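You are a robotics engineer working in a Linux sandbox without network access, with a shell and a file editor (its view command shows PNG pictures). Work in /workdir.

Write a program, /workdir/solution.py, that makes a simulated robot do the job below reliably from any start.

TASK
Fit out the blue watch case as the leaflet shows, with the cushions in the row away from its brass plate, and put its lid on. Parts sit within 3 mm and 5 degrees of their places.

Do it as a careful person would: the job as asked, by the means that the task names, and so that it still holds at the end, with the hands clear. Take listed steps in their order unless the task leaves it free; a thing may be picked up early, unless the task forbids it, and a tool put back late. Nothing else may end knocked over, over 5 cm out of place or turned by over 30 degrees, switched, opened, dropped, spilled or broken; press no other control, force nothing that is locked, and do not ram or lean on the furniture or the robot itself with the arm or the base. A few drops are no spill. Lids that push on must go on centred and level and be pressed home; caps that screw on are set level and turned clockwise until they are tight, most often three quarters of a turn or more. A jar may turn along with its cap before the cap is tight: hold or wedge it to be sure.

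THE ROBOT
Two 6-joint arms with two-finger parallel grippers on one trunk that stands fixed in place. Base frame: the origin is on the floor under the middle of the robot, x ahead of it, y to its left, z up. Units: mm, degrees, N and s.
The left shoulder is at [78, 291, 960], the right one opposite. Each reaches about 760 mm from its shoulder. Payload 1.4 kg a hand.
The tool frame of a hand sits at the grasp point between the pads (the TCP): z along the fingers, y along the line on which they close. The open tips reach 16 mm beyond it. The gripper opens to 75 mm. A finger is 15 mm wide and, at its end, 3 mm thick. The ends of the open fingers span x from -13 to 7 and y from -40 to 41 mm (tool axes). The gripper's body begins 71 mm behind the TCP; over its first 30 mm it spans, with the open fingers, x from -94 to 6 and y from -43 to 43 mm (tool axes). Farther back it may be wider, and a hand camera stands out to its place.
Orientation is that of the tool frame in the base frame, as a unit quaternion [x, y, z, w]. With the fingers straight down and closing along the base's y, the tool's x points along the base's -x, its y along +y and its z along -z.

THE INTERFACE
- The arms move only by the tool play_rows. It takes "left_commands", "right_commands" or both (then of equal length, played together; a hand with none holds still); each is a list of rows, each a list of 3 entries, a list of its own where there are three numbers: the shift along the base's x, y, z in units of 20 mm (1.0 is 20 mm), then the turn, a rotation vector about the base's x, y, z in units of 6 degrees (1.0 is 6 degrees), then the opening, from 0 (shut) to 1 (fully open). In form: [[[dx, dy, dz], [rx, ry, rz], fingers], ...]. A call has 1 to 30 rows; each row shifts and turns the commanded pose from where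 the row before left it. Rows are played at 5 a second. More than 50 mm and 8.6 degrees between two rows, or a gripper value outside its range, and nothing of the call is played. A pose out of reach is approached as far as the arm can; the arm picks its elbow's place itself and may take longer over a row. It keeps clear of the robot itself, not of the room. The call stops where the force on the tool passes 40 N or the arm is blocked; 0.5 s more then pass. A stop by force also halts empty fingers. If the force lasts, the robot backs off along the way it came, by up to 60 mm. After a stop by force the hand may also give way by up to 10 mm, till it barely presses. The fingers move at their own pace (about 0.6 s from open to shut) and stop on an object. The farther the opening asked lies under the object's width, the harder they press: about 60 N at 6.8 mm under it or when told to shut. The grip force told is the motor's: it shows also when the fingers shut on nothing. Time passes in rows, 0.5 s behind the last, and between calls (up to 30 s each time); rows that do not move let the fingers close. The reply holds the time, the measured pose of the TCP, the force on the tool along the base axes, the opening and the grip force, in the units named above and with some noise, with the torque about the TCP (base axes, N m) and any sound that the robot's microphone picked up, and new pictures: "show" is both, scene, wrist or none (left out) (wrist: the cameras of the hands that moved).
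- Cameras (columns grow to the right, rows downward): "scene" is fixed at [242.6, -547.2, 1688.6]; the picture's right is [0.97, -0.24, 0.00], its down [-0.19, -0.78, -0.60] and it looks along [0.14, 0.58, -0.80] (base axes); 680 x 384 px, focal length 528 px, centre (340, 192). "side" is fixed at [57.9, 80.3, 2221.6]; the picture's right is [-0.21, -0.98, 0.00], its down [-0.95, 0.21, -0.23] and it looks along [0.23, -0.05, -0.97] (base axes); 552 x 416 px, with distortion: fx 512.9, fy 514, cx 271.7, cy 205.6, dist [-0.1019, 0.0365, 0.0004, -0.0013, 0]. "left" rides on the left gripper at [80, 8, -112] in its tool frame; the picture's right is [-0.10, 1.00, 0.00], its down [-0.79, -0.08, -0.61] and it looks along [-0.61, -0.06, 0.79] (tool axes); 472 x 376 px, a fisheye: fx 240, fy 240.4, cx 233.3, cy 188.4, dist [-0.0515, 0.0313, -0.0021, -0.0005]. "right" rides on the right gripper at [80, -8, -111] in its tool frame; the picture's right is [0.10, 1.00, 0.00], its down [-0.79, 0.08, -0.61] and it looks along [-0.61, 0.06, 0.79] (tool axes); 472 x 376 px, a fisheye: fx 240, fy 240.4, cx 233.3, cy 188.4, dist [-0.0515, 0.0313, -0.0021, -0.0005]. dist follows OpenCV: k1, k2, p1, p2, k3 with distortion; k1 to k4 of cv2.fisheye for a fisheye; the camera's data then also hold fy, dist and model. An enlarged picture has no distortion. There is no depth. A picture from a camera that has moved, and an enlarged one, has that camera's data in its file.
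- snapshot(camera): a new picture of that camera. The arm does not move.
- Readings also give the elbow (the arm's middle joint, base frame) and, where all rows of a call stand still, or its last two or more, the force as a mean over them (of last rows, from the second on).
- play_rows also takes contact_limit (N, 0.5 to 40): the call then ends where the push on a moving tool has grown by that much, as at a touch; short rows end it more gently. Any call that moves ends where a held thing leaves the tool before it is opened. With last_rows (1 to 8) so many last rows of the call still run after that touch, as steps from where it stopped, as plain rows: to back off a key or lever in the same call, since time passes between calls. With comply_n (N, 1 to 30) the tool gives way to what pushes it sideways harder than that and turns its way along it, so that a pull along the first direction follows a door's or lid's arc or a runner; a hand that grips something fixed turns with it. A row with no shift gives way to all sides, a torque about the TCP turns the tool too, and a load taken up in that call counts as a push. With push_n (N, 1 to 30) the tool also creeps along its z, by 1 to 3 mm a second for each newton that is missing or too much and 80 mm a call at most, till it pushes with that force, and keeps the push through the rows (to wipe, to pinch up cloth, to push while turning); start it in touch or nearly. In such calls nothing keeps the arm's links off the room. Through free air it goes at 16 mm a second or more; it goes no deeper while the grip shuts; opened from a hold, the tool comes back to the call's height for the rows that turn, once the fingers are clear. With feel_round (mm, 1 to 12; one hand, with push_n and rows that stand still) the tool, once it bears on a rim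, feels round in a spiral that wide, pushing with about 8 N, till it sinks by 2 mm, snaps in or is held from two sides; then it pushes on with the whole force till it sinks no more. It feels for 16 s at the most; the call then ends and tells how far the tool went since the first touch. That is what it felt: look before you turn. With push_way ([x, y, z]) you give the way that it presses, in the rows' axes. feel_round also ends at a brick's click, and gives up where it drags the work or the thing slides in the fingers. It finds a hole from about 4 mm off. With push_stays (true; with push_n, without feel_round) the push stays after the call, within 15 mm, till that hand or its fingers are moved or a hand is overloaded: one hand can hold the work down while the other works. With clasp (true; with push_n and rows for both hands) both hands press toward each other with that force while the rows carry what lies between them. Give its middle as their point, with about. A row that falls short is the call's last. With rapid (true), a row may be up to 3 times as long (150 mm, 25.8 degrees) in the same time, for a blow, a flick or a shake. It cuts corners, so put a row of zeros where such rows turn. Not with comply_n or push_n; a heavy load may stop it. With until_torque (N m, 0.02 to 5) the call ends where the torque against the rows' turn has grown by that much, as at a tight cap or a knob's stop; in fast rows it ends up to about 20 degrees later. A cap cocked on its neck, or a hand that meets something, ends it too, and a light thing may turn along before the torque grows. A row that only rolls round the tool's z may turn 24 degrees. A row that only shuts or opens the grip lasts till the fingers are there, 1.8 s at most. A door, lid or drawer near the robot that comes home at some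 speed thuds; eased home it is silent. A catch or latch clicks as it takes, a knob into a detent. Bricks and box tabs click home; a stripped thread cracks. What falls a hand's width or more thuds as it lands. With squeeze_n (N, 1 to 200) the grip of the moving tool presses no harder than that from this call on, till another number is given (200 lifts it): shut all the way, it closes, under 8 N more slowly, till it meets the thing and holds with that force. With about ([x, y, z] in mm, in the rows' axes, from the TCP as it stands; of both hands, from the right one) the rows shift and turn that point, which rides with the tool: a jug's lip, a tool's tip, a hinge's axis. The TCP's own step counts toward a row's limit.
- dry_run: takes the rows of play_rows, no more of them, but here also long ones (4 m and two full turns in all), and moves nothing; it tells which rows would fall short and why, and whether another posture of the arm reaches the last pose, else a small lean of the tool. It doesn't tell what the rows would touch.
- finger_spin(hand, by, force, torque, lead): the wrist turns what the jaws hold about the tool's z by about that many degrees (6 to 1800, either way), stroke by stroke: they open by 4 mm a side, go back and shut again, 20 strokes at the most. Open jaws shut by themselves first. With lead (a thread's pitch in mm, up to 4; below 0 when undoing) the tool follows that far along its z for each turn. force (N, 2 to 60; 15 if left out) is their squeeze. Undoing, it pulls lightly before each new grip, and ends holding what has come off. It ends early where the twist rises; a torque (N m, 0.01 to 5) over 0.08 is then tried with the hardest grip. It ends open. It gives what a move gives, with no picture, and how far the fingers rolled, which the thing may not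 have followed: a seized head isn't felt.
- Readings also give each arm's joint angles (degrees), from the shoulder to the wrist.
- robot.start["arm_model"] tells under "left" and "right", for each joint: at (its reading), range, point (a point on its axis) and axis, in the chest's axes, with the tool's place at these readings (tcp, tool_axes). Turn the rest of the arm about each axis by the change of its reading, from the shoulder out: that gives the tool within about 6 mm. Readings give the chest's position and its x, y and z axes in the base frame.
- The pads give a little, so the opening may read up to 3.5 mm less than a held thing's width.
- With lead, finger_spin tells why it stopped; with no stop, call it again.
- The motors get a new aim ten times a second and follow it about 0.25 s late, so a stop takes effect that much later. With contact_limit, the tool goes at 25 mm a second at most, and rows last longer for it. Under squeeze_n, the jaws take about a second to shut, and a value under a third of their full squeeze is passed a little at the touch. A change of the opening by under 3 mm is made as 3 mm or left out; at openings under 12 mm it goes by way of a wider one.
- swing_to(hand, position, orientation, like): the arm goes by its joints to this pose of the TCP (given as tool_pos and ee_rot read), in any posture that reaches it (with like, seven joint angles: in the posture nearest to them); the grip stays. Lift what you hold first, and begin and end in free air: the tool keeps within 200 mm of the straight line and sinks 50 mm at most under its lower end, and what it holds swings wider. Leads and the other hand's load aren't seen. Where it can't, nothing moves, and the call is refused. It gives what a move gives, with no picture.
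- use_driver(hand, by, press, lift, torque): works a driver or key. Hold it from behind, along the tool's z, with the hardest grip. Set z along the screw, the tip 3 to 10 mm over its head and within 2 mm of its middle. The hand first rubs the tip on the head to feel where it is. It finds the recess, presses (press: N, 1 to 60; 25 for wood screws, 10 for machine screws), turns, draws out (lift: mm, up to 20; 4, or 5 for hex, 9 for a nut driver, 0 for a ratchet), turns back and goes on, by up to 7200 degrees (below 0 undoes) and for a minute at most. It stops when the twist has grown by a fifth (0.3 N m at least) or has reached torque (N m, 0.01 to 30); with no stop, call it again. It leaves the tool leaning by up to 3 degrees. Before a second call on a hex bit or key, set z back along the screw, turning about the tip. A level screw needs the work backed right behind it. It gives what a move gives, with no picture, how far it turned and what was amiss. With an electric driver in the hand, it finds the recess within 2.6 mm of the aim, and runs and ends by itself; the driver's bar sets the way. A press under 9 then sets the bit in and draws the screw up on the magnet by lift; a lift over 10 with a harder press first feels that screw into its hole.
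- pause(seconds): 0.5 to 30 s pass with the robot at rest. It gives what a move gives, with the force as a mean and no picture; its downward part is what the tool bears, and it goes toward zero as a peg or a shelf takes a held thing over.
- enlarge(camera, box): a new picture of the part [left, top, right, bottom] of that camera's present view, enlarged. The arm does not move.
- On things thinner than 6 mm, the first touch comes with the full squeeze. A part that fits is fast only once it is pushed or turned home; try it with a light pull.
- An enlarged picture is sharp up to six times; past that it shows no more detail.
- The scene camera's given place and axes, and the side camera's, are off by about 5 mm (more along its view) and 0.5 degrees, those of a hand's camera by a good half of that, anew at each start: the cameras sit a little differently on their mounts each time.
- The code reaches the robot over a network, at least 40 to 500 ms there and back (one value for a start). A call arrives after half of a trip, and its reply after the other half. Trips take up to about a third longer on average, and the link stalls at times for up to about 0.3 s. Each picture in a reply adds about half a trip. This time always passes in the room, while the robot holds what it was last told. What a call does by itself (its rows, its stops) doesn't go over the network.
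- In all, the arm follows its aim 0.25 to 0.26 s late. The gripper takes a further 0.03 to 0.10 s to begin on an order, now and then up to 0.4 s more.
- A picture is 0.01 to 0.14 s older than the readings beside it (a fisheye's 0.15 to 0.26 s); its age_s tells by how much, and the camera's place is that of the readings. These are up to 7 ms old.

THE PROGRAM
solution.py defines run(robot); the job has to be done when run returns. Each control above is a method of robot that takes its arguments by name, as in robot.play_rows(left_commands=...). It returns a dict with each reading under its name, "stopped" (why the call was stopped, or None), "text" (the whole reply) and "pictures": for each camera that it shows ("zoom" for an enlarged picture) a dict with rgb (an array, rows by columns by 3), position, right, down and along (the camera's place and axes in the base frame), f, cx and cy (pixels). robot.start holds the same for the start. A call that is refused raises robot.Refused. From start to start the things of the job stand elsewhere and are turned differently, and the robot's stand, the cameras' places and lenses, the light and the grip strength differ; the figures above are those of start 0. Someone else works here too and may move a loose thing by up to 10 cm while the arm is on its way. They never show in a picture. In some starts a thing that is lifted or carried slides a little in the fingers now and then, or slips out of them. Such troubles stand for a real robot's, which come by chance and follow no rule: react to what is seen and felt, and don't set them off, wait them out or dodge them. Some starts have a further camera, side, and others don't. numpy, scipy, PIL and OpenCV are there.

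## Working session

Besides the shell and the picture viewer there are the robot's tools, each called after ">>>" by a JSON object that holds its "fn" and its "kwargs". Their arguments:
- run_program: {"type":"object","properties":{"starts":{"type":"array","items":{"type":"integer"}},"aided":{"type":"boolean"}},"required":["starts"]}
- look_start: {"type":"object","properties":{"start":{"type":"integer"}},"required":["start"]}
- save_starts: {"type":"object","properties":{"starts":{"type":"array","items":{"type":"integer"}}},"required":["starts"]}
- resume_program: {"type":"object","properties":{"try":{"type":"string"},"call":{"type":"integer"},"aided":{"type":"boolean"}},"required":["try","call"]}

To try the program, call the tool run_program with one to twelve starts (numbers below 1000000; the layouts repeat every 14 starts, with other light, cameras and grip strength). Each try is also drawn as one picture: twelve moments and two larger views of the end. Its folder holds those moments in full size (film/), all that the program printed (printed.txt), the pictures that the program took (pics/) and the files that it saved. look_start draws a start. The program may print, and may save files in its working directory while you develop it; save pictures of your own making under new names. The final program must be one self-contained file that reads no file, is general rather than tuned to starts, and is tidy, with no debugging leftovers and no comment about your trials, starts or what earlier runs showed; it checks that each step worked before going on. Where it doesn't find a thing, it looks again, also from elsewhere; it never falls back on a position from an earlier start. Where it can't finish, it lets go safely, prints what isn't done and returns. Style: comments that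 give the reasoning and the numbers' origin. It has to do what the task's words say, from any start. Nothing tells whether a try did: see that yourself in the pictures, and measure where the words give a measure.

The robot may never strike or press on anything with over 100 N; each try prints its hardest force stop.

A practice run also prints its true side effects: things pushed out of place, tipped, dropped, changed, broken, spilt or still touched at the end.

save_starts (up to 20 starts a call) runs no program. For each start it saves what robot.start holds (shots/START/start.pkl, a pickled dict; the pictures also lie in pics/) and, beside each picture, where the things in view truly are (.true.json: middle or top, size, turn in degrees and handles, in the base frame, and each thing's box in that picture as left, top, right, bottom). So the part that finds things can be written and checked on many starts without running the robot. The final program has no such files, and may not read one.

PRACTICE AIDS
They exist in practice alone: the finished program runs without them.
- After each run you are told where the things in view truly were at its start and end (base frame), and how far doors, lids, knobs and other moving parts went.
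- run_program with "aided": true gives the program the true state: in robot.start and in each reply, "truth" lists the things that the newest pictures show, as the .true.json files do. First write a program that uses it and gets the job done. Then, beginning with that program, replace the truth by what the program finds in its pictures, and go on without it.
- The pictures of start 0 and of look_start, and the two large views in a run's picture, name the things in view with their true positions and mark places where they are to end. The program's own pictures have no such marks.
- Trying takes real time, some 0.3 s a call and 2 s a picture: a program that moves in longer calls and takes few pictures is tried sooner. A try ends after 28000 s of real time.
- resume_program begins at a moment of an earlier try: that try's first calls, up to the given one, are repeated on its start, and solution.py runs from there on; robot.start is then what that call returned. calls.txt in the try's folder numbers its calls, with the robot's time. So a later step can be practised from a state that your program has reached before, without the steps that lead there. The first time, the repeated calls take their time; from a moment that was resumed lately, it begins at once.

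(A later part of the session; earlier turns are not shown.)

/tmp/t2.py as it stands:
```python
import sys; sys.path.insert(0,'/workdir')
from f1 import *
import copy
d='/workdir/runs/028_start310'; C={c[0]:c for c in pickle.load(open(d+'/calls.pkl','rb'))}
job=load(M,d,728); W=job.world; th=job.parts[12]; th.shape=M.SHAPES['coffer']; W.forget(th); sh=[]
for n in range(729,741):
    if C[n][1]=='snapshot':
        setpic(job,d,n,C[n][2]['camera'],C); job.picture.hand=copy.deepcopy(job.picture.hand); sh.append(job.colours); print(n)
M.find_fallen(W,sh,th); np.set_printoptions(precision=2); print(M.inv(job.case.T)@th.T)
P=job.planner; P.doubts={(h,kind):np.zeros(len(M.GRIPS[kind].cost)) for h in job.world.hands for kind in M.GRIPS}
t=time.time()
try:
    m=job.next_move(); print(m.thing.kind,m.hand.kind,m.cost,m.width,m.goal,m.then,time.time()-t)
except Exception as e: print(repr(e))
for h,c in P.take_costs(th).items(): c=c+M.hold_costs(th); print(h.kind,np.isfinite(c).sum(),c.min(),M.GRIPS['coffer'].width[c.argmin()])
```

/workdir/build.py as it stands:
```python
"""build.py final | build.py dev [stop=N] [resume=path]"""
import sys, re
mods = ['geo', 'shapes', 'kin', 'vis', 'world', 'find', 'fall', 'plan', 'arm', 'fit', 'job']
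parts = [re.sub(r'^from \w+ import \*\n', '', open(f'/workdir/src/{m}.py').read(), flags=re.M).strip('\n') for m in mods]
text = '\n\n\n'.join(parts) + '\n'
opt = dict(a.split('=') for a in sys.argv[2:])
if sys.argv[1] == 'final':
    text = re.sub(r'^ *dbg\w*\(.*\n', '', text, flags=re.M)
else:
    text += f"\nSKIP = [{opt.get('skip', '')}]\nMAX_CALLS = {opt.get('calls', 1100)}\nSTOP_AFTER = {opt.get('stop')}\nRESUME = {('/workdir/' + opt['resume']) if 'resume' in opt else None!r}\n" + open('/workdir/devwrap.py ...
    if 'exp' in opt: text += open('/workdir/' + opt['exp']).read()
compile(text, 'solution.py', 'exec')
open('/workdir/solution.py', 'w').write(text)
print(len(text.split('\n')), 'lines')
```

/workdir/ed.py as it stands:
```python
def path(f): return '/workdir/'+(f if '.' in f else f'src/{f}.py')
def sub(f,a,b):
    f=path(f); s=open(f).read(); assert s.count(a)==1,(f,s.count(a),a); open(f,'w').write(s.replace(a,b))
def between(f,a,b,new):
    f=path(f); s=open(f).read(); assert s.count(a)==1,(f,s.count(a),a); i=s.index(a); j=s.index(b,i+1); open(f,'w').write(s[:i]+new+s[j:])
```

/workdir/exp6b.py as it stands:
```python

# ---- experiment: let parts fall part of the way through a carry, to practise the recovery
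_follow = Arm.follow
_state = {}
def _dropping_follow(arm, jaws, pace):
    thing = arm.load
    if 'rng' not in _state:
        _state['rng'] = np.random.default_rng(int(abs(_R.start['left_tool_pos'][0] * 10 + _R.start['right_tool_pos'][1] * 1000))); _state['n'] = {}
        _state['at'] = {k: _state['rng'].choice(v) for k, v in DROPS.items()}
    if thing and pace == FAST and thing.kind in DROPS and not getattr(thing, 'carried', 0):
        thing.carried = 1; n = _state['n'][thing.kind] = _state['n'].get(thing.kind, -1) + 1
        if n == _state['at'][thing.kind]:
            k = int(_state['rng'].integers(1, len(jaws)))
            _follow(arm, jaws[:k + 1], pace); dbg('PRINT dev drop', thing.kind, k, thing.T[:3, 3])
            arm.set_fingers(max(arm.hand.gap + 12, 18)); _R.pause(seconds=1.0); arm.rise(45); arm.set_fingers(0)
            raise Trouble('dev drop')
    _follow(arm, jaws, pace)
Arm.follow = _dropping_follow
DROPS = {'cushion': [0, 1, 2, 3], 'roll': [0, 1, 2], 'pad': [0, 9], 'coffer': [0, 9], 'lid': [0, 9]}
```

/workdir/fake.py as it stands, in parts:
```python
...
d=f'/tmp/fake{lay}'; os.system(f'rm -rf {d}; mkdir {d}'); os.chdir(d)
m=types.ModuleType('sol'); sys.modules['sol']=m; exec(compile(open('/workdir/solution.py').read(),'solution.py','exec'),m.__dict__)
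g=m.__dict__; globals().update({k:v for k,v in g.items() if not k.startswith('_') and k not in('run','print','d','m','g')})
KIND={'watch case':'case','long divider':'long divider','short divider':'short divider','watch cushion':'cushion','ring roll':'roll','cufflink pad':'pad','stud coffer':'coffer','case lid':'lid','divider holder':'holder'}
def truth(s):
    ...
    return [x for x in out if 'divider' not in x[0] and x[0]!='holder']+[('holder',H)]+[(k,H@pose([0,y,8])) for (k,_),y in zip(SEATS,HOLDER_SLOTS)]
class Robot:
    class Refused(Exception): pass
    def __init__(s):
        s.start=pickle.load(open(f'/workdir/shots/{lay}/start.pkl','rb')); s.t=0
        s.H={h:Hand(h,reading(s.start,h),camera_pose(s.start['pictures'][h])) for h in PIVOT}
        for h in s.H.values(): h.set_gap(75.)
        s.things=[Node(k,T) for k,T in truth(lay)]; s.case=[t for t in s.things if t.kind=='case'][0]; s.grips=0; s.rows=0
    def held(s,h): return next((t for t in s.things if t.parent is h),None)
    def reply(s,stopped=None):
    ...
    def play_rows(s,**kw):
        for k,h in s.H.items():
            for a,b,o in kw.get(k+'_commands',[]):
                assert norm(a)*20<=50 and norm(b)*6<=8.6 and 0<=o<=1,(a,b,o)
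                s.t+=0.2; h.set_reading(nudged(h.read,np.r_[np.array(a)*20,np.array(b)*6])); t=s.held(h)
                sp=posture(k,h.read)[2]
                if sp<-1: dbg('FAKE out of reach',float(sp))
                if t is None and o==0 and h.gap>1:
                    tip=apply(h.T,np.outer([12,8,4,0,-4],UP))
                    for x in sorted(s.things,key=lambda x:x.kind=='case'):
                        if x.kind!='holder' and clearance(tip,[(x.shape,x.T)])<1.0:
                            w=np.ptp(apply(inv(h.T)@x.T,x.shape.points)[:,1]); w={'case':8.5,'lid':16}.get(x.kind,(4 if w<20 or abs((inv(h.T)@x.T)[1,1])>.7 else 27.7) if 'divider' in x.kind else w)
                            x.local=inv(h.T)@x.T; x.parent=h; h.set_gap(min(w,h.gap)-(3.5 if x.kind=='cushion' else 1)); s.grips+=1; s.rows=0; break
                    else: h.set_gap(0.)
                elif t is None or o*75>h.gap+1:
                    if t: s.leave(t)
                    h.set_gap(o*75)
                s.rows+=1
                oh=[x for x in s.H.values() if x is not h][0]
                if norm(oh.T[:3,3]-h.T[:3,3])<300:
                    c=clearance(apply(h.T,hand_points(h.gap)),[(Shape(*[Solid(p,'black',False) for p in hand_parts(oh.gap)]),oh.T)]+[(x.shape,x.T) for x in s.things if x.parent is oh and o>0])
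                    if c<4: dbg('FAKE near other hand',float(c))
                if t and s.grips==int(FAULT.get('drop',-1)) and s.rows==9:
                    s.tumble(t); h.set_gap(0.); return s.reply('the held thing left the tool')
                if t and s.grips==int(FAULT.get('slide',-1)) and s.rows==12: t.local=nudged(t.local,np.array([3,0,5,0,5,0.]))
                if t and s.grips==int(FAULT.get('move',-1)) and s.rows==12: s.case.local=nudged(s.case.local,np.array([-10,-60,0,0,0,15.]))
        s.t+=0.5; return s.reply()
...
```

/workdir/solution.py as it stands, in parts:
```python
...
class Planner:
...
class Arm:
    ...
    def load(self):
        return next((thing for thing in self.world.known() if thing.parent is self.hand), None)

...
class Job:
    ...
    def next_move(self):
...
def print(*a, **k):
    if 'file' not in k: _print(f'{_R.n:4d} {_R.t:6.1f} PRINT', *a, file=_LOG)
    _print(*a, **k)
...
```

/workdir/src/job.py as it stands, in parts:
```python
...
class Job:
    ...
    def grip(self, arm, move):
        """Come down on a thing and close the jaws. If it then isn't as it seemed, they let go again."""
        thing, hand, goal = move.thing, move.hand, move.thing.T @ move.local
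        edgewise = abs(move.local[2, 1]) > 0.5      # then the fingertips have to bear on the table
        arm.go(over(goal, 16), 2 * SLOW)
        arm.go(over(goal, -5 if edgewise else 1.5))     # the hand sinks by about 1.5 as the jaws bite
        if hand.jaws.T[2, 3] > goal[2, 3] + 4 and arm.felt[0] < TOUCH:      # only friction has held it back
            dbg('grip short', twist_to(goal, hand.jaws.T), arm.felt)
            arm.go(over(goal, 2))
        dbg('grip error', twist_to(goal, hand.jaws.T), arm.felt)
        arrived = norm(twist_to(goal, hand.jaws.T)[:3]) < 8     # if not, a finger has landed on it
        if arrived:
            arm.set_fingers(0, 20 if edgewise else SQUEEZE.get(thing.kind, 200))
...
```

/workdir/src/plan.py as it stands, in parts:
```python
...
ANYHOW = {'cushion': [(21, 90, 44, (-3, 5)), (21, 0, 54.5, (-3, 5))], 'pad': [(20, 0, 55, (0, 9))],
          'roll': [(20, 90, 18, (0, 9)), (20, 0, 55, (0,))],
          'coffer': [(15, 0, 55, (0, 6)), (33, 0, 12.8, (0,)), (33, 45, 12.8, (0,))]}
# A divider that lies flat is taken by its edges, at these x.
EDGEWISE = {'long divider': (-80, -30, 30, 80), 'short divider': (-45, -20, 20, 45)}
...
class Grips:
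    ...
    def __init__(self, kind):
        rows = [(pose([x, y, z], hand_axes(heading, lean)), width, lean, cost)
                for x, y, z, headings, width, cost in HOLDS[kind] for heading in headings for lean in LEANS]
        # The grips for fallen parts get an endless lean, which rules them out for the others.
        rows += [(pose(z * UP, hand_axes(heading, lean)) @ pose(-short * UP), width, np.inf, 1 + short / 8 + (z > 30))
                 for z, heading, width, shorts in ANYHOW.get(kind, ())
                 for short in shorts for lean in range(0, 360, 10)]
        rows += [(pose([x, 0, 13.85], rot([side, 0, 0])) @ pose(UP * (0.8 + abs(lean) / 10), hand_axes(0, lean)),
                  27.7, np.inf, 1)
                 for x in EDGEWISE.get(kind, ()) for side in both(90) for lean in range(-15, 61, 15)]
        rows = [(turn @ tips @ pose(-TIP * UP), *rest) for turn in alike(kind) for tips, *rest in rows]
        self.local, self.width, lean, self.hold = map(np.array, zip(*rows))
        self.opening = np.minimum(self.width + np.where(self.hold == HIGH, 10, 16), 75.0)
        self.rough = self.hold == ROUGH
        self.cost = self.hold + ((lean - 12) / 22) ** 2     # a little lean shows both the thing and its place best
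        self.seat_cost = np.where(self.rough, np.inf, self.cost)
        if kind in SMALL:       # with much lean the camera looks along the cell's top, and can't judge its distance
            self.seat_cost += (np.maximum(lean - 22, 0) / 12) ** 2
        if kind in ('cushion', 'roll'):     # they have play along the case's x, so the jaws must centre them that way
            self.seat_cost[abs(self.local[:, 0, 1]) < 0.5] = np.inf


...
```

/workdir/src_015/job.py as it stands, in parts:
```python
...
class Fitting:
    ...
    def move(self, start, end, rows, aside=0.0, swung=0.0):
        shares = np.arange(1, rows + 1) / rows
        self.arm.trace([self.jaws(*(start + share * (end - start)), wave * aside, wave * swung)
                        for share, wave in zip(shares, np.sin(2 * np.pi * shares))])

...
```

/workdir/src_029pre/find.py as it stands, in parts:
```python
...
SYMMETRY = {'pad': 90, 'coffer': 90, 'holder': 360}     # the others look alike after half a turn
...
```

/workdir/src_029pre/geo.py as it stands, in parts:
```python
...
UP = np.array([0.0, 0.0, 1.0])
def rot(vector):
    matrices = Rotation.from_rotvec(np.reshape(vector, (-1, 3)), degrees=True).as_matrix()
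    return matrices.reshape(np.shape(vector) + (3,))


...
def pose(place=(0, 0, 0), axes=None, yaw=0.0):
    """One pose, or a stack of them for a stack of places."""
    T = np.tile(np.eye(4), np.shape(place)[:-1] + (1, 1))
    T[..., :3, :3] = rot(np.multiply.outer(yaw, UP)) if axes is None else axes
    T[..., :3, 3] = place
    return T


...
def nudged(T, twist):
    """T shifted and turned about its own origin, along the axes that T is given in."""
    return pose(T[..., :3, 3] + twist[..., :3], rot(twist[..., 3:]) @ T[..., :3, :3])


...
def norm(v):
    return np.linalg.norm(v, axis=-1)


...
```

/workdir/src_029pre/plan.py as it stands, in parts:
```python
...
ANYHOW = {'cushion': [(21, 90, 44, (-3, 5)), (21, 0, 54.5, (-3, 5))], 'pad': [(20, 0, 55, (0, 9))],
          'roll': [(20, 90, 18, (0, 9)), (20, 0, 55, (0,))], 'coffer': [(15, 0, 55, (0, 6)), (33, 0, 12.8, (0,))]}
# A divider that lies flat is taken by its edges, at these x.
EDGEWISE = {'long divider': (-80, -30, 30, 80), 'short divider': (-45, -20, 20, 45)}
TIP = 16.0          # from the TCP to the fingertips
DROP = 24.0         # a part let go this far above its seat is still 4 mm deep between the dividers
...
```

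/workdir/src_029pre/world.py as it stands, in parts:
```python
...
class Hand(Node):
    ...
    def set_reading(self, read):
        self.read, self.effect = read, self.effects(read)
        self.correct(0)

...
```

View /workdir/v/c310.png

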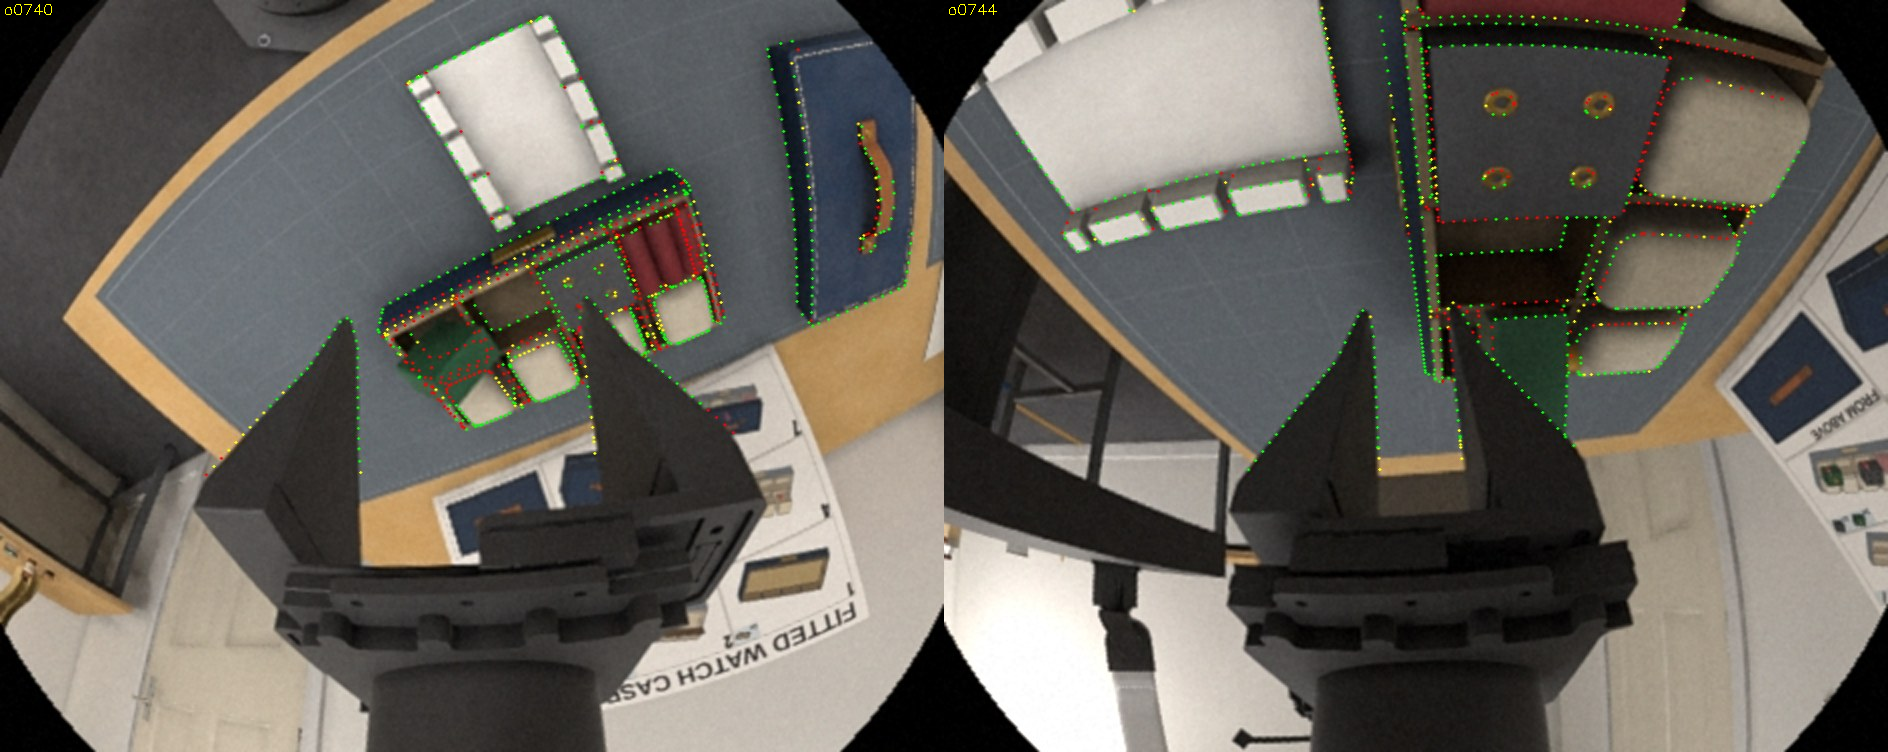

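```bash
cd /workdir && sed -n 140,158p src/shapes.py; cat > /tmp/e3.py <<'E'
from ed import *
sub('plan', """          'roll': [(20, 90, 18, (0, 9)), (20, 0, 55, (0,))],
          'coffer': [(15, 0, 55, (0, 6)), (33, 0, 12.8, (0,)), (33, 45, 12.8, (0,))]}
""", """          'roll': [(20, 90, 18, (0, 9)), (20, 0, 55, (0,))], 'coffer': [(15, 0, 55, (0, 6)), (33, 0, 12.8, (0,))]}
# One that stands on an edge in a cell leaves only its foot and its top free: their distance, and again how far short.
ENDWISE = {'coffer': (29.6, (12, 20)), 'pad': (40, (8, 18))}
""")
sub('plan', """        rows += [(pose([x, 0, 13.85],""", """        height, shorts = ENDWISE.get(kind, (0, ()))
        rows += [(pose(height / 2 * UP, rot(turn * UP) @ rot([side, 0, 0])) @ pose(-short * UP), height, np.inf, 4)
                 for short in shorts for side in both(90) for turn in range(0, SYMMETRY.get(kind, 180), 15)]
        rows += [(pose([x, 0, 13.85],""")
sub('job', """        edgewise = abs(move.local[2, 1]) > 0.5      # then the fingertips have to bear on the table
""", """        edgewise = thing.kind in EDGEWISE and abs(move.local[2, 1]) > 0.5      # the tips have to bear on the table
""")
E
PYTHONPATH=/workdir python3 /tmp/e3.py; python3 build.py dev;  python3 /tmp/t2.py
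```

```text
def finger_shape(side):
    tip, knee, root = [corners((x0, x1), (side * y0, side * y1), (z,)) for z, x0, x1, y0, y1 in FINGER]
    return Shape(Solid(tip + knee, 'black'), Solid(knee + root, 'black'))


SHAPES = {
    'case': case_shape(), 'lid': lid_shape(), 'holder': holder_shape(),
    'long divider': divider_shape(120.7, (-PITCH, 0, PITCH), (0, 13.6), (13.6, 27.7)),
    'short divider': divider_shape(60.8, (0,), (14.2, 27.7), (0, 14.2)),
    'cushion': cushion_shape(), 'roll': roll_shape(),
    'pad': Shape(Solid(corners(both(27.4), both(27.4), (0, 39.7)), 'grey'),
                 *[stud(x, y, 3.3, (39, 39.9)) for x in both(11.8) for y in both(11.8)]),
    'coffer': Shape(Solid(corners(both(27.45), both(27.45), (0, 29.6)), 'green'), stud(0, 0, 6.4, (29.6, 42))),
    'finger -': finger_shape(-1), 'finger +': finger_shape(1),
    'palm': Shape(Solid(corners((-94, 11), both(62), (-101, -56)), 'black', matched=False),
                  Solid(corners((-80, -8), both(36), (-260, -101)), 'black', matched=False)),
}
2321 lines
736
740
[[ -0.69   0.72  -0.    88.49]
 [ -0.03  -0.03   1.   -38.38]
 [  0.72   0.69   0.04  45.15]
 [  0.     0.     0.     1.  ]]
coffer left 14.540741947269366 29.6 [[  0.    -0.93   0.36 427.15]
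 [ -0.    -0.36  -0.93 -21.66]
 [  1.     0.    -0.   767.45]
 [  0.     0.     0.     1.  ]] None 3.5379679203033447
left 10 4.706169890221224 29.6
right 13 5.757339085498431 29.6
```

```bash
cd /workdir && cat > pl.py <<'E'
"""Planning only: pl.py solution_file layouts..."""
import sys,types,os,pickle,json,glob
import numpy as np
os.makedirs('/tmp/pl',exist_ok=True); os.chdir('/tmp/pl')
m=types.ModuleType('sol'); sys.modules['sol']=m; exec(compile(open(sys.argv[1]).read(),'solution.py','exec'),m.__dict__)
globals().update({k:v for k,v in m.__dict__.items() if not k.startswith('_') and k not in('run','print','m')})
src=open('/workdir/fake.py').read(); exec(src[src.index('KIND='):src.index('class Robot')])
for lay in map(int,sys.argv[2:]):
    R=types.SimpleNamespace(start=pickle.load(open(f'/workdir/shots/{lay}/start.pkl','rb'))); job=Job(R); W=job.world
    for k,T in truth(lay):
        if 'divider' in k: continue
        t=next(t for t in W.things if t.kind==k and t.local is None); t.local=T; t.sightings=2
    pl=[t for f in glob.glob(f'/workdir/shots/{lay}/pics/*.true.json') for t in json.load(open(f))['things'] if t['name']=='watch case']
    job.planner=Planner(W,job.case); out=[]; tot=0
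    for i in range(30):
        if len(job.seated)==14: break
        try: mv=job.next_move()
        except Trouble as e: out.append('FAIL '+str(e)); break
        out.append(f"{mv.thing.kind[:3]}{'' if mv.seat is not None else '*'}{mv.hand.kind[0]}{mv.cost:.0f}")
        if mv.seat is None: mv.thing.local,mv.thing.parent=mv.goal,None
        else: mv.thing.local,mv.thing.parent=mv.goal,job.case; job.seated[mv.seat]=mv; tot+=mv.cost
    print(lay,len(out),round(tot),' '.join(out),flush=True)
E
python3 build.py final; cp solution.py /tmp/new.py; mv src src_tmp; cp -r src_029pre src; python3 build.py final; cp solution.py /tmp/old.py; rm -rf src; mv src_tmp src; python3 build.py final
(OMP_NUM_THREADS=1 python3 pl.py /tmp/old.py $(seq 0 13) > /tmp/pl_old.txt 2>&1 &) ; OMP_NUM_THREADS=1 timeout 560 python3 pl.py /tmp/new.py $(seq 0 13) > /tmp/pl_new.txt 2>&1; sort -n -s -k1,1 /tmp/pl_old.txt /tmp/pl_new.txt
```

```text
2197 lines
2162 lines
2197 lines
0 19 17 lonl0 shol1 shol1 shol1 cusl1 cusl3 cus*r3 cusl1 cus*r6 cusl2 rol*r3 roll1 rol*r3 roll1 rol*r5 roll2 padl2 cofl2 lidl1
0 19 17 lonl0 shol1 shol1 shol1 cusl1 cusl3 cus*r3 cusl1 cus*r6 cusl2 rol*r3 roll1 rol*r3 roll1 rol*r5 roll2 padl2 cofl2 lidl1
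1 22 15 cas*l-12 lonl0 shol1 shol1 shol1 cus*r3 cusl1 cus*r3 cusl1 cus*r3 cusl1 pad*r3 cus*r7 cusl2 roll3 rol*r3 roll1 rol*r6 roll2 padl2 cofl2 lidl0
1 22 15 cas*l-12 lonl0 shol1 shol1 shol1 cus*r3 cusl1 cus*r3 cusl1 cus*r3 cusl1 pad*r3 cus*r7 cusl2 roll3 rol*r3 roll1 rol*r6 roll2 padl2 cofl2 lidl0
2 20 24 lonl1 shol1 shol1 shol1 cusl3 cus*r4 cusl1 cus*r5 cusl1 cus*r9 cusl3 rol*r3 roll1 rol*r3 roll1 rol*r6 roll2 padl2 cofl4 lidl2
2 20 24 lonl1 shol1 shol1 shol1 cusl3 cus*r4 cusl1 cus*r5 cusl1 cus*r9 cusl3 rol*r3 roll1 rol*r3 roll1 rol*r6 roll2 padl2 cofl4 lidl2
3 21 12 cas*l-15 lonl0 shol1 shol1 shol1 cusl2 cus*r3 cusl1 cus*r7 cusl1 rol*r3 rol*r4 cus*r8 cusl1 roll1 roll1 rol*r5 roll2 padl2 cofl2 lidl0
3 21 12 cas*l-15 lonl0 shol1 shol1 shol1 cusl2 cus*r3 cusl1 cus*r7 cusl1 rol*r3 rol*r4 cus*r8 cusl1 roll1 roll1 rol*r5 roll2 padl2 cofl2 lidl0
4 18 15 lonl0 shol1 shol1 shol1 cusl1 cus*r3 cusl1 cus*r4 cusl1 cus*r9 cusl1 roll1 roll3 rol*r6 roll2 padl2 cofl2 lidl0
4 18 15 lonl0 shol1 shol1 shol1 cusl1 cus*r3 cusl1 cus*r4 cusl1 cus*r9 cusl1 roll1 roll3 rol*r6 roll2 padl2 cofl2 lidl0
5 23 31 cas*l-18 cas*l-7 lonl2 shol1 shol1 shol1 cusl3 cus*r4 cusl1 cus*r8 cusl3 cus*r11 cusl6 rol*r4 roll1 rol*r4 roll1 rol*r6 roll2 padl2 cof*r6 cofl4 lidl3
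5 23 31 cas*l-18 cas*l-7 lonl2 shol1 shol1 shol1 cusl3 cus*r4 cusl1 cus*r8 cusl3 cus*r11 cusl6 rol*r4 roll1 rol*r4 roll1 rol*r6 roll2 padl2 cof*r6 cofl4 lidl3
6 20 19 lonl0 shol1 shol1 shol1 cus*r3 cusl1 cus*r4 cusl1 cus*r5 cusl1 cus*r7 cusl3 roll1 roll2 rol*r5 roll2 pad*r4 padl2 cofl3 lidl1
6 20 19 lonl0 shol1 shol1 shol1 cus*r3 cusl1 cus*r4 cusl1 cus*r5 cusl1 cus*r7 cusl3 roll1 roll2 rol*r5 roll2 pad*r4 padl2 cofl3 lidl1
7 22 25 cas*l-29 cas*l-5 lonl0 shol1 shor1 shor1 cus*r4 cusl1 cusr4 cus*r6 cusr3 cus*r7 cusr3 roll2 rol*r3 roll1 rol*r5 roll2 pad*r4 padl2 cofr3 lidl1
7 22 25 cas*l-29 cas*l-5 lonl0 shol1 shor1 shor1 cus*r4 cusl1 cusr4 cus*r6 cusr3 cus*r7 cusr3 roll2 rol*r3 roll1 rol*r5 roll2 pad*r4 padl2 cofr3 lidl1
8 22 31 cas*l-37 lonl2 shol1 shol1 shol2 cus*r4 cusl2 cus*r5 cusl1 cus*r6 cusl3 cus*r8 cusr4 roll1 rol*r3 roll1 rol*r10 roll2 pad*r4 padl2 cofr7 lidl3
8 22 31 cas*l-37 lonl2 shol1 shol1 shol2 cus*r4 cusl2 cus*r5 cusl1 cus*r6 cusl3 cus*r8 cusr4 roll1 rol*r3 roll1 rol*r10 roll2 pad*r4 padl2 cofr7 lidl3
9 20 24 cas*l-20 lonr1 shol1 shol1 shor1 cus*r5 cusl1 cus*r4 cusl1 cusr3 cusr3 rol*r3 roll1 rol*r4 roll1 rol*r7 roll2 padl2 cofr3 lidl4
9 20 24 cas*l-20 lonr1 shol1 shol1 shor1 cus*r5 cusl1 cus*r4 cusl1 cusr3 cusr3 rol*r3 roll1 rol*r4 roll1 rol*r7 roll2 padl2 cofr3 lidl4
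10 21 16 cas*l-17 lonl0 shol1 shol1 shol1 cus*r3 cusl1 cus*r3 cusl1 cus*r4 cusl1 cus*r6 cusl2 roll1 roll1 rol*r4 roll2 padl2 cof*r4 cofl2 lidl1
10 21 16 cas*l-17 lonl0 shol1 shol1 shol1 cus*r3 cusl1 cus*r3 cusl1 cus*r4 cusl1 cus*r6 cusl2 roll1 roll1 rol*r4 roll2 padl2 cof*r4 cofl2 lidl1
11 23 50 cas*r-66 cas*r-10 cas*r-11 lonr3 shol3 shol5 shol4 cus*r14 cusl12 cus*r10 cusl8 cus*r8 cusl6 cus*r5 cusr2 cas*r-26 rolr1 rolr1 rolr2 padr2 cofr2 lid*l10 lidr0
11 23 50 cas*r-66 cas*r-10 cas*r-11 lonr3 shol3 shol5 shol4 cus*r14 cusl12 cus*r10 cusl8 cus*r8 cusl6 cus*r5 cusr2 cas*r-26 rolr1 rolr1 rolr2 padr2 cofr2 lid*l10 lidr0
12 21 31 cas*l-99 lonl2 shol1 shol1 shor1 cus*r5 cusl2 cus*r5 cusl2 cus*r8 cusl4 cus*r7 cusr3 roll1 rol*r4 roll2 rol*r5 roll3 padl3 cofr4 lidl3
12 21 31 cas*l-99 lonl2 shol1 shol1 shor1 cus*r5 cusl2 cus*r5 cusl2 cus*r8 cusl4 cus*r7 cusr3 roll1 rol*r4 roll2 rol*r5 roll3 padl3 cofr4 lidl3
13 19 36 cas*l-24 lonl2 shol1 shol1 shol2 cus*r4 cusl2 cus*r4 cusl2 cus*r6 cusl3 cusr6 roll1 roll2 roll5 pad*r5 padl2 cofl5 lidl3
13 19 36 cas*l-24 lonl2 shol1 shol1 shol2 cus*r4 cusl2 cus*r4 cusl2 cus*r6 cusl3 cusr6 roll1 roll2 roll5 pad*r5 padl2 cofl5 lidl3
```

```bash
cd /workdir && grep -c HAND_ENDS /tmp/new.py /tmp/old.py; python3 - <<'E'
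s=open('/workdir/fake.py').read()
a="                s.t+=0.2; h.set_reading("
b="""                new=nudged(h.read,np.r_[np.array(a)*20,np.array(b)*6])
                if s.held(h) and s.grips==int(FAULT.get('bar',-1)) and s.rows>12 and a[2]<0 and new[2,3]<float(FAULT.get('z',835)):
                    s.bar=getattr(s,'bar',new[:2,3])
                    if norm(new[:2,3]-s.bar)<float(FAULT.get('r',60)): continue
"""
assert a in s
open('/workdir/fake.py','w').write(s.replace(a,b+a))
E
python3 build.py dev stop=8; (OMP_NUM_THREADS=1 python3 fake.py 0 bar=7 z=860 > /tmp/f0.txt 2>&1 &); OMP_NUM_THREADS=1 timeout 570 python3 fake.py 4 bar=2 z=900 r=100 > /tmp/f4.txt 2>&1; cat /tmp/f0.txt /tmp/f4.txt; grep -E "MOVE|PRINT|FAKE" /tmp/fake0/dbg.txt | cut -c1-170;  grep -E "MOVE|PRINT|FAKE" /tmp/fake4/dbg.txt | cut -c1-170
```

```text
/tmp/new.py:2
/tmp/old.py:0
2321 lines
Setback: the left arm fell short of its goal.
Setback: the left arm fell short of its goal.
Setback: the left arm fell short of its goal.
The short divider does not get where it was meant to, and is put back.
Setback: the left arm fell short of its goal.
The short divider does not get where it was meant to, and is put back.
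Setback: the left arm fell short of its goal.
The short divider does not get where it was meant to, and is put back.
Setback: the left arm fell short of its goal.
The short divider does not get where it was meant to, and is put back.
Setback: the left arm fell short of its goal.
The short divider does not get where it was meant to, and is put back.
Setback: the left arm fell short of its goal.
The short divider does not get where it was meant to, and is put back.
Setback: the left arm fell short of its goal.
The short divider does not get where it was meant to, and is put back.
Setback: the left arm fell short of its goal.
The short divider does not get where it was meant to, and is put back.
Setback: the left arm fell short of its goal.
The short divider does not get where it was meant to, and is put back.
Setback: the left arm fell short of its goal.
The short divider does not get where it was meant to, and is put back.
Setback: the left arm fell short of its goal.
The short divider does not get where it was meant to, and is put back.
Setback: the left arm fell short of its goal.
The short divider does not get where it was meant to, and is put back.
Setback: the left arm fell short of its goal.
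The short divider does not get where it was meant to, and is put back.
Setback: the left arm fell short of its goal.
Setback: the left arm fell short of its goal.
Setback: the left arm fell short of its goal.
Setback: the left arm fell short of its goal.
Setback: the left arm fell short of its goal.
Setback: the left arm fell short of its goal.
Setback: the left arm fell short of its goal.
Setback: the left arm fell short of its goal.
Setback: the left arm fell short of its goal.
Not in place: short divider, short divider, short divider, cushion, cushion, cushion, cushion, roll, roll, roll, pad, coffer, lid.
LEFT lid [450. 498. 740.]
LEFT pad [431.  17. 740.]
LEFT roll [295.  68. 740.]
LEFT roll [565.  13. 740.]
LEFT roll [578. -59. 740.]
LEFT coffer [432. -73. 740.]
LEFT cushion [308. -23. 740.]
LEFT cushion [ 472. -166.  740.]
LEFT cushion [ 580. -147.  740.]
LEFT cushion [702. -46. 740.]
LEFT short divider [415.3 259.2 865. ]
LEFT short divider [303.4 229.7 748. ]
LEFT short divider [271.5 233.  748. ]
  13   13.3 === MOVE long divider left lean 20 seat 0 cost 0.17 from [389.2 126.7 748. ] to [0. 0. 6.] wall 12
  60   76.2 === MOVE short divider left lean 20 seat 1 cost 0.52 from [359.  137.1 748.2] to [-60.   0.   6.] wall 16
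  68   89.3 PRINT Setback: the grip on the short divider missed.
  71   92.6 === MOVE short divider left lean 28 seat 1 cost 0.53 from [359.  137.  748.1] to [-60.   0.   6.] wall 17
 116  154.7 === MOVE short divider left lean 28 seat 2 cost 0.53 from [328.5 146.7 748. ] to [0. 0. 6.] wall 21
  14   15.0 === MOVE long divider left lean 10 seat 0 cost 0.05 from [366.4 223.2 748. ] to [0. 0. 6.] wall 12
  61   77.5 === MOVE short divider left lean 28 seat 1 cost 0.53 from [335.  226.3 748.1] to [-60.   0.   6.] wall 16
  71   88.7 PRINT Setback: the left arm fell short of its goal.
  75   92.7 PRINT Setback: the left arm fell short of its goal.
  78   94.4 PRINT Setback: the left arm fell short of its goal.
  80   95.4 PRINT The short divider does not get where it was meant to, and is put back.
  81   96.1 PRINT Setback: the left arm fell short of its goal.
  83   97.1 PRINT The short divider does not get where it was meant to, and is put back.
  84   97.8 PRINT Setback: the left arm fell short of its goal.
  86   98.8 PRINT The short divider does not get where it was meant to, and is put back.
  87   99.5 PRINT Setback: the left arm fell short of its goal.
  89  100.5 PRINT The short divider does not get where it was meant to, and is put back.
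  90  101.2 PRINT Setback: the left arm fell short of its goal.
  92  102.2 PRINT The short divider does not get where it was meant to, and is put back.
  93  102.9 PRINT Setback: the left arm fell short of its goal.
  95  103.9 PRINT The short divider does not get where it was meant to, and is put back.
  96  104.6 PRINT Setback: the left arm fell short of its goal.
  98  105.6 PRINT The short divider does not get where it was meant to, and is put back.
  99  106.3 PRINT Setback: the left arm fell short of its goal.
 101  107.3 PRINT The short divider does not get where it was meant to, and is put back.
 102  108.0 PRINT Setback: the left arm fell short of its goal.
 104  109.0 PRINT The short divider does not get where it was meant to, and is put back.
 105  109.7 PRINT Setback: the left arm fell short of its goal.
 107  110.7 PRINT The short divider does not get where it was meant to, and is put back.
 108  111.4 PRINT Setback: the left arm fell short of its goal.
 110  112.4 PRINT The short divider does not get where it was meant to, and is put back.
 111  113.1 PRINT Setback: the left arm fell short of its goal.
 113  114.1 PRINT The short divider does not get where it was meant to, and is put back.
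 114  114.8 PRINT Setback: the left arm fell short of its goal.
 116  115.8 PRINT The short divider does not get where it was meant to, and is put back.
 117  116.5 PRINT Setback: the left arm fell short of its goal.
 120  118.2 PRINT Setback: the left arm fell short of its goal.
 123  119.9 PRINT Setback: the left arm fell short of its goal.
 126  121.8 PRINT Setback: the left arm fell short of its goal.
 129  123.5 PRINT Setback: the left arm fell short of its goal.
 132  125.2 PRINT Setback: the left arm fell short of its goal.
 135  126.9 PRINT Setback: the left arm fell short of its goal.
 138  128.6 PRINT Setback: the left arm fell short of its goal.
 141  130.3 PRINT Setback: the left arm fell short of its goal.
 141  130.3 PRINT Not in place: short divider, short divider, short divider, cushion, cushion, cushion, cushion, roll, roll, roll, pad, coffer, lid.
```

```bash
cd /workdir && pkill -f fake.py; sed -i "s/if norm(new\[:2,3\]-s.bar)<float(FAULT.get('r',60)): continue/if norm(new[:2,3]-s.bar)<float(FAULT.get('r',60)): a=[a[0],a[1],0]/" fake.py; python3 build.py dev stop=6; (OMP_NUM_THREADS=1 python3 fake.py 1 bar=7 z=880 r=90 > /tmp/f1.txt 2>&1 &); OMP_NUM_THREADS=1 timeout 570 python3 fake.py 4 bar=2 z=900 r=100 > /tmp/f4.txt 2>&1; sleep 30; grep -E "MOVE|PRINT|FAKE|END" /tmp/fake1/dbg.txt | cut -c1-170;  grep -E "MOVE|PRINT|FAKE|END" /tmp/fake4/dbg.txt | cut -c1-170
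```

```text
2321 lines
  19   19.3 === MOVE case left lean 10 seat None cost -12.67 from [555.9 133.2 740. ] to [518.8 142.8 740. ] wall 15
  33   36.6 === MOVE long divider left lean 10 seat 0 cost 0.05 from [406.7  95.2 747.9] to [0. 0. 6.] wall 21
  79   92.4 === MOVE short divider left lean 28 seat 1 cost 0.53 from [374.5  95.6 748. ] to [-60.   0.   6.] wall 25
 124  149.5 === MOVE short divider left lean 28 seat 2 cost 0.53 from [342.6  96.2 747.9] to [0. 0. 6.] wall 29
 169  208.0 === MOVE short divider left lean 28 seat 3 cost 0.53 from [310.6  96.8 747.9] to [60.  0.  6.] wall 34
 214  266.7 === MOVE cushion right lean 10 seat None cost 3.25 from [ 524.3 -169.6  739.9] to [455.3 -42.2 740. ] wall 40
 233  291.4 === MOVE cushion left lean 20 seat 4 cost 0.88 from [453.3 -41.3 740. ] to [-90.  30.   6.] wall 42
 269  338.2 === MOVE cushion right lean 10 seat None cost 3.16 from [ 349.4 -244.2  740.1] to [431.5 -51.9 740. ] wall 48
 288  366.5 === MOVE cushion left lean 20 seat 5 cost 0.63 from [432.2 -53.9 740. ] to [-30.  30.   6.] wall 50
 324  413.7 END wall 53
  14   15.0 === MOVE long divider left lean 10 seat 0 cost 0.05 from [366.6 222.9 748. ] to [0. 0. 6.] wall 13
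  61   77.5 === MOVE short divider left lean 28 seat 1 cost 0.53 from [335.2 226.1 748.1] to [-60.   0.   6.] wall 16
 295  981.6 PRINT The short divider does not go in as it is held, and is put back.
 312 1012.0 === MOVE short divider left lean 28 seat 1 cost 0.53 from [335.2 226.3 748.1] to [-60.   0.   6.] wall 28
 358 1074.6 === MOVE short divider left lean 28 seat 2 cost 0.53 from [303.2 229.7 747.9] to [0. 0. 6.] wall 32
 403 1134.1 === MOVE short divider left lean 28 seat 3 cost 0.62 from [271.1 233.1 747.8] to [60.  0.  6.] wall 36
 448 1193.6 === MOVE cushion left lean 20 seat 4 cost 0.88 from [307.4 -23.5 740. ] to [-90.  30.   6.] wall 40
 483 1234.3 === MOVE cushion right lean 10 seat None cost 3.01 from [ 472.4 -167.1  740. ] to [352.1 -81.3 740. ] wall 46
 503 1263.1 === MOVE cushion left lean 20 seat 5 cost 0.63 from [350.7 -84.  740. ] to [-30.  30.   6.] wall 48
 539 1311.9 END wall 51
```

```bash
cd /workdir && python3 build.py dev stop=5; (OMP_NUM_THREADS=1 python3 fake.py 1 bar=6 z=870 r=110 > /tmp/f1.txt 2>&1 &); OMP_NUM_THREADS=1 timeout 570 python3 fake.py 6 bar=5 z=870 r=120 > /tmp/f6.txt 2>&1; sleep 20; grep -E "MOVE|PRINT|FAKE|END|put down" /tmp/fake1/dbg.txt | cut -c1-170 | tail -n +6;  grep -E "MOVE|PRINT|FAKE|END|put down" /tmp/fake6/dbg.txt | cut -c1-170 | tail -n +5
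```

```text
2321 lines
 169  208.8 === MOVE short divider left lean 28 seat 3 cost 0.53 from [310.9  96.7 747.9] to [60.  0.  6.] wall 36
 214  267.7 === MOVE cushion right lean 10 seat None cost 3.07 from [ 524.3 -170.4  740. ] to [421. -31. 740.] wall 41
 225  288.4 PRINT Setback: the right arm fell short of its goal.
 229  293.4 PRINT Setback: the right arm fell short of its goal.
 232  296.1 PRINT Setback: the right arm fell short of its goal.
 234  297.1 PRINT The cushion does not get where it was meant to, and is put back.
 235  298.8 PRINT Setback: the right arm fell short of its goal.
 237  299.8 PRINT The cushion does not get where it was meant to, and is put back.
 238  305.3 PRINT Setback: the right arm fell short of its goal.
 240  306.3 PRINT The cushion does not get where it was meant to, and is put back.
 241  308.4 PRINT Setback: the right arm fell short of its goal.
 243  309.4 PRINT The cushion does not get where it was meant to, and is put back.
 248  315.4 put down at [ 0.9  1.6 -1.  -0.  -0.   0.1]
 252  318.5 === MOVE cushion right lean 10 seat None cost 3.18 from [ 349.2 -245.2  740.1] to [383.5 -29.8 740. ] wall 47
 266  335.6 put down at [-0.5 -4.3 -2.7 -0.3  0.4  1. ]
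 270  338.7 === MOVE cushion left lean 10 seat 4 cost 0.63 from [383.5 -33.5 740. ] to [-90.  30.   6.] wall 49
 306  384.7 END wall 53
 201  257.3 === MOVE cushion right lean 20 seat None cost 3.39 from [ 520.1 -119.3  739.9] to [ 344.9 -104.   740. ] wall 35
 212  274.2 PRINT Setback: the right arm fell short of its goal.
 216  279.2 PRINT Setback: the right arm fell short of its goal.
 219  281.9 PRINT Setback: the right arm fell short of its goal.
 221  282.9 PRINT The cushion does not get where it was meant to, and is put back.
 222  286.6 PRINT Setback: the right arm fell short of its goal.
 224  287.6 PRINT The cushion does not get where it was meant to, and is put back.
 229  294.8 put down at [-4.8  1.4 -2.9 -0.4  0.3 -0.1]
 233  297.9 === MOVE cushion right lean 10 seat None cost 3.66 from [ 528.7 -195.   740. ] to [346.8 -89.8 740. ] wall 40
 247  315.0 put down at [-1.1  0.1 -1.  -0.   0.  -0.2]
 251  318.1 === MOVE cushion left lean 20 seat 4 cost 0.88 from [346.2 -90.2 740. ] to [-90.  30.   6.] wall 43
 286  363.6 END wall 46
```

```bash
cd /workdir && awk 'length>120{print FILENAME": "FNR}' src/*.py | grep -v dbg; python3 build.py dev calls=1600 exp=exp6b.py; rm -rf src_030; cp -r src src_030
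```

```text
src/fall.py: 160
2340 lines
```

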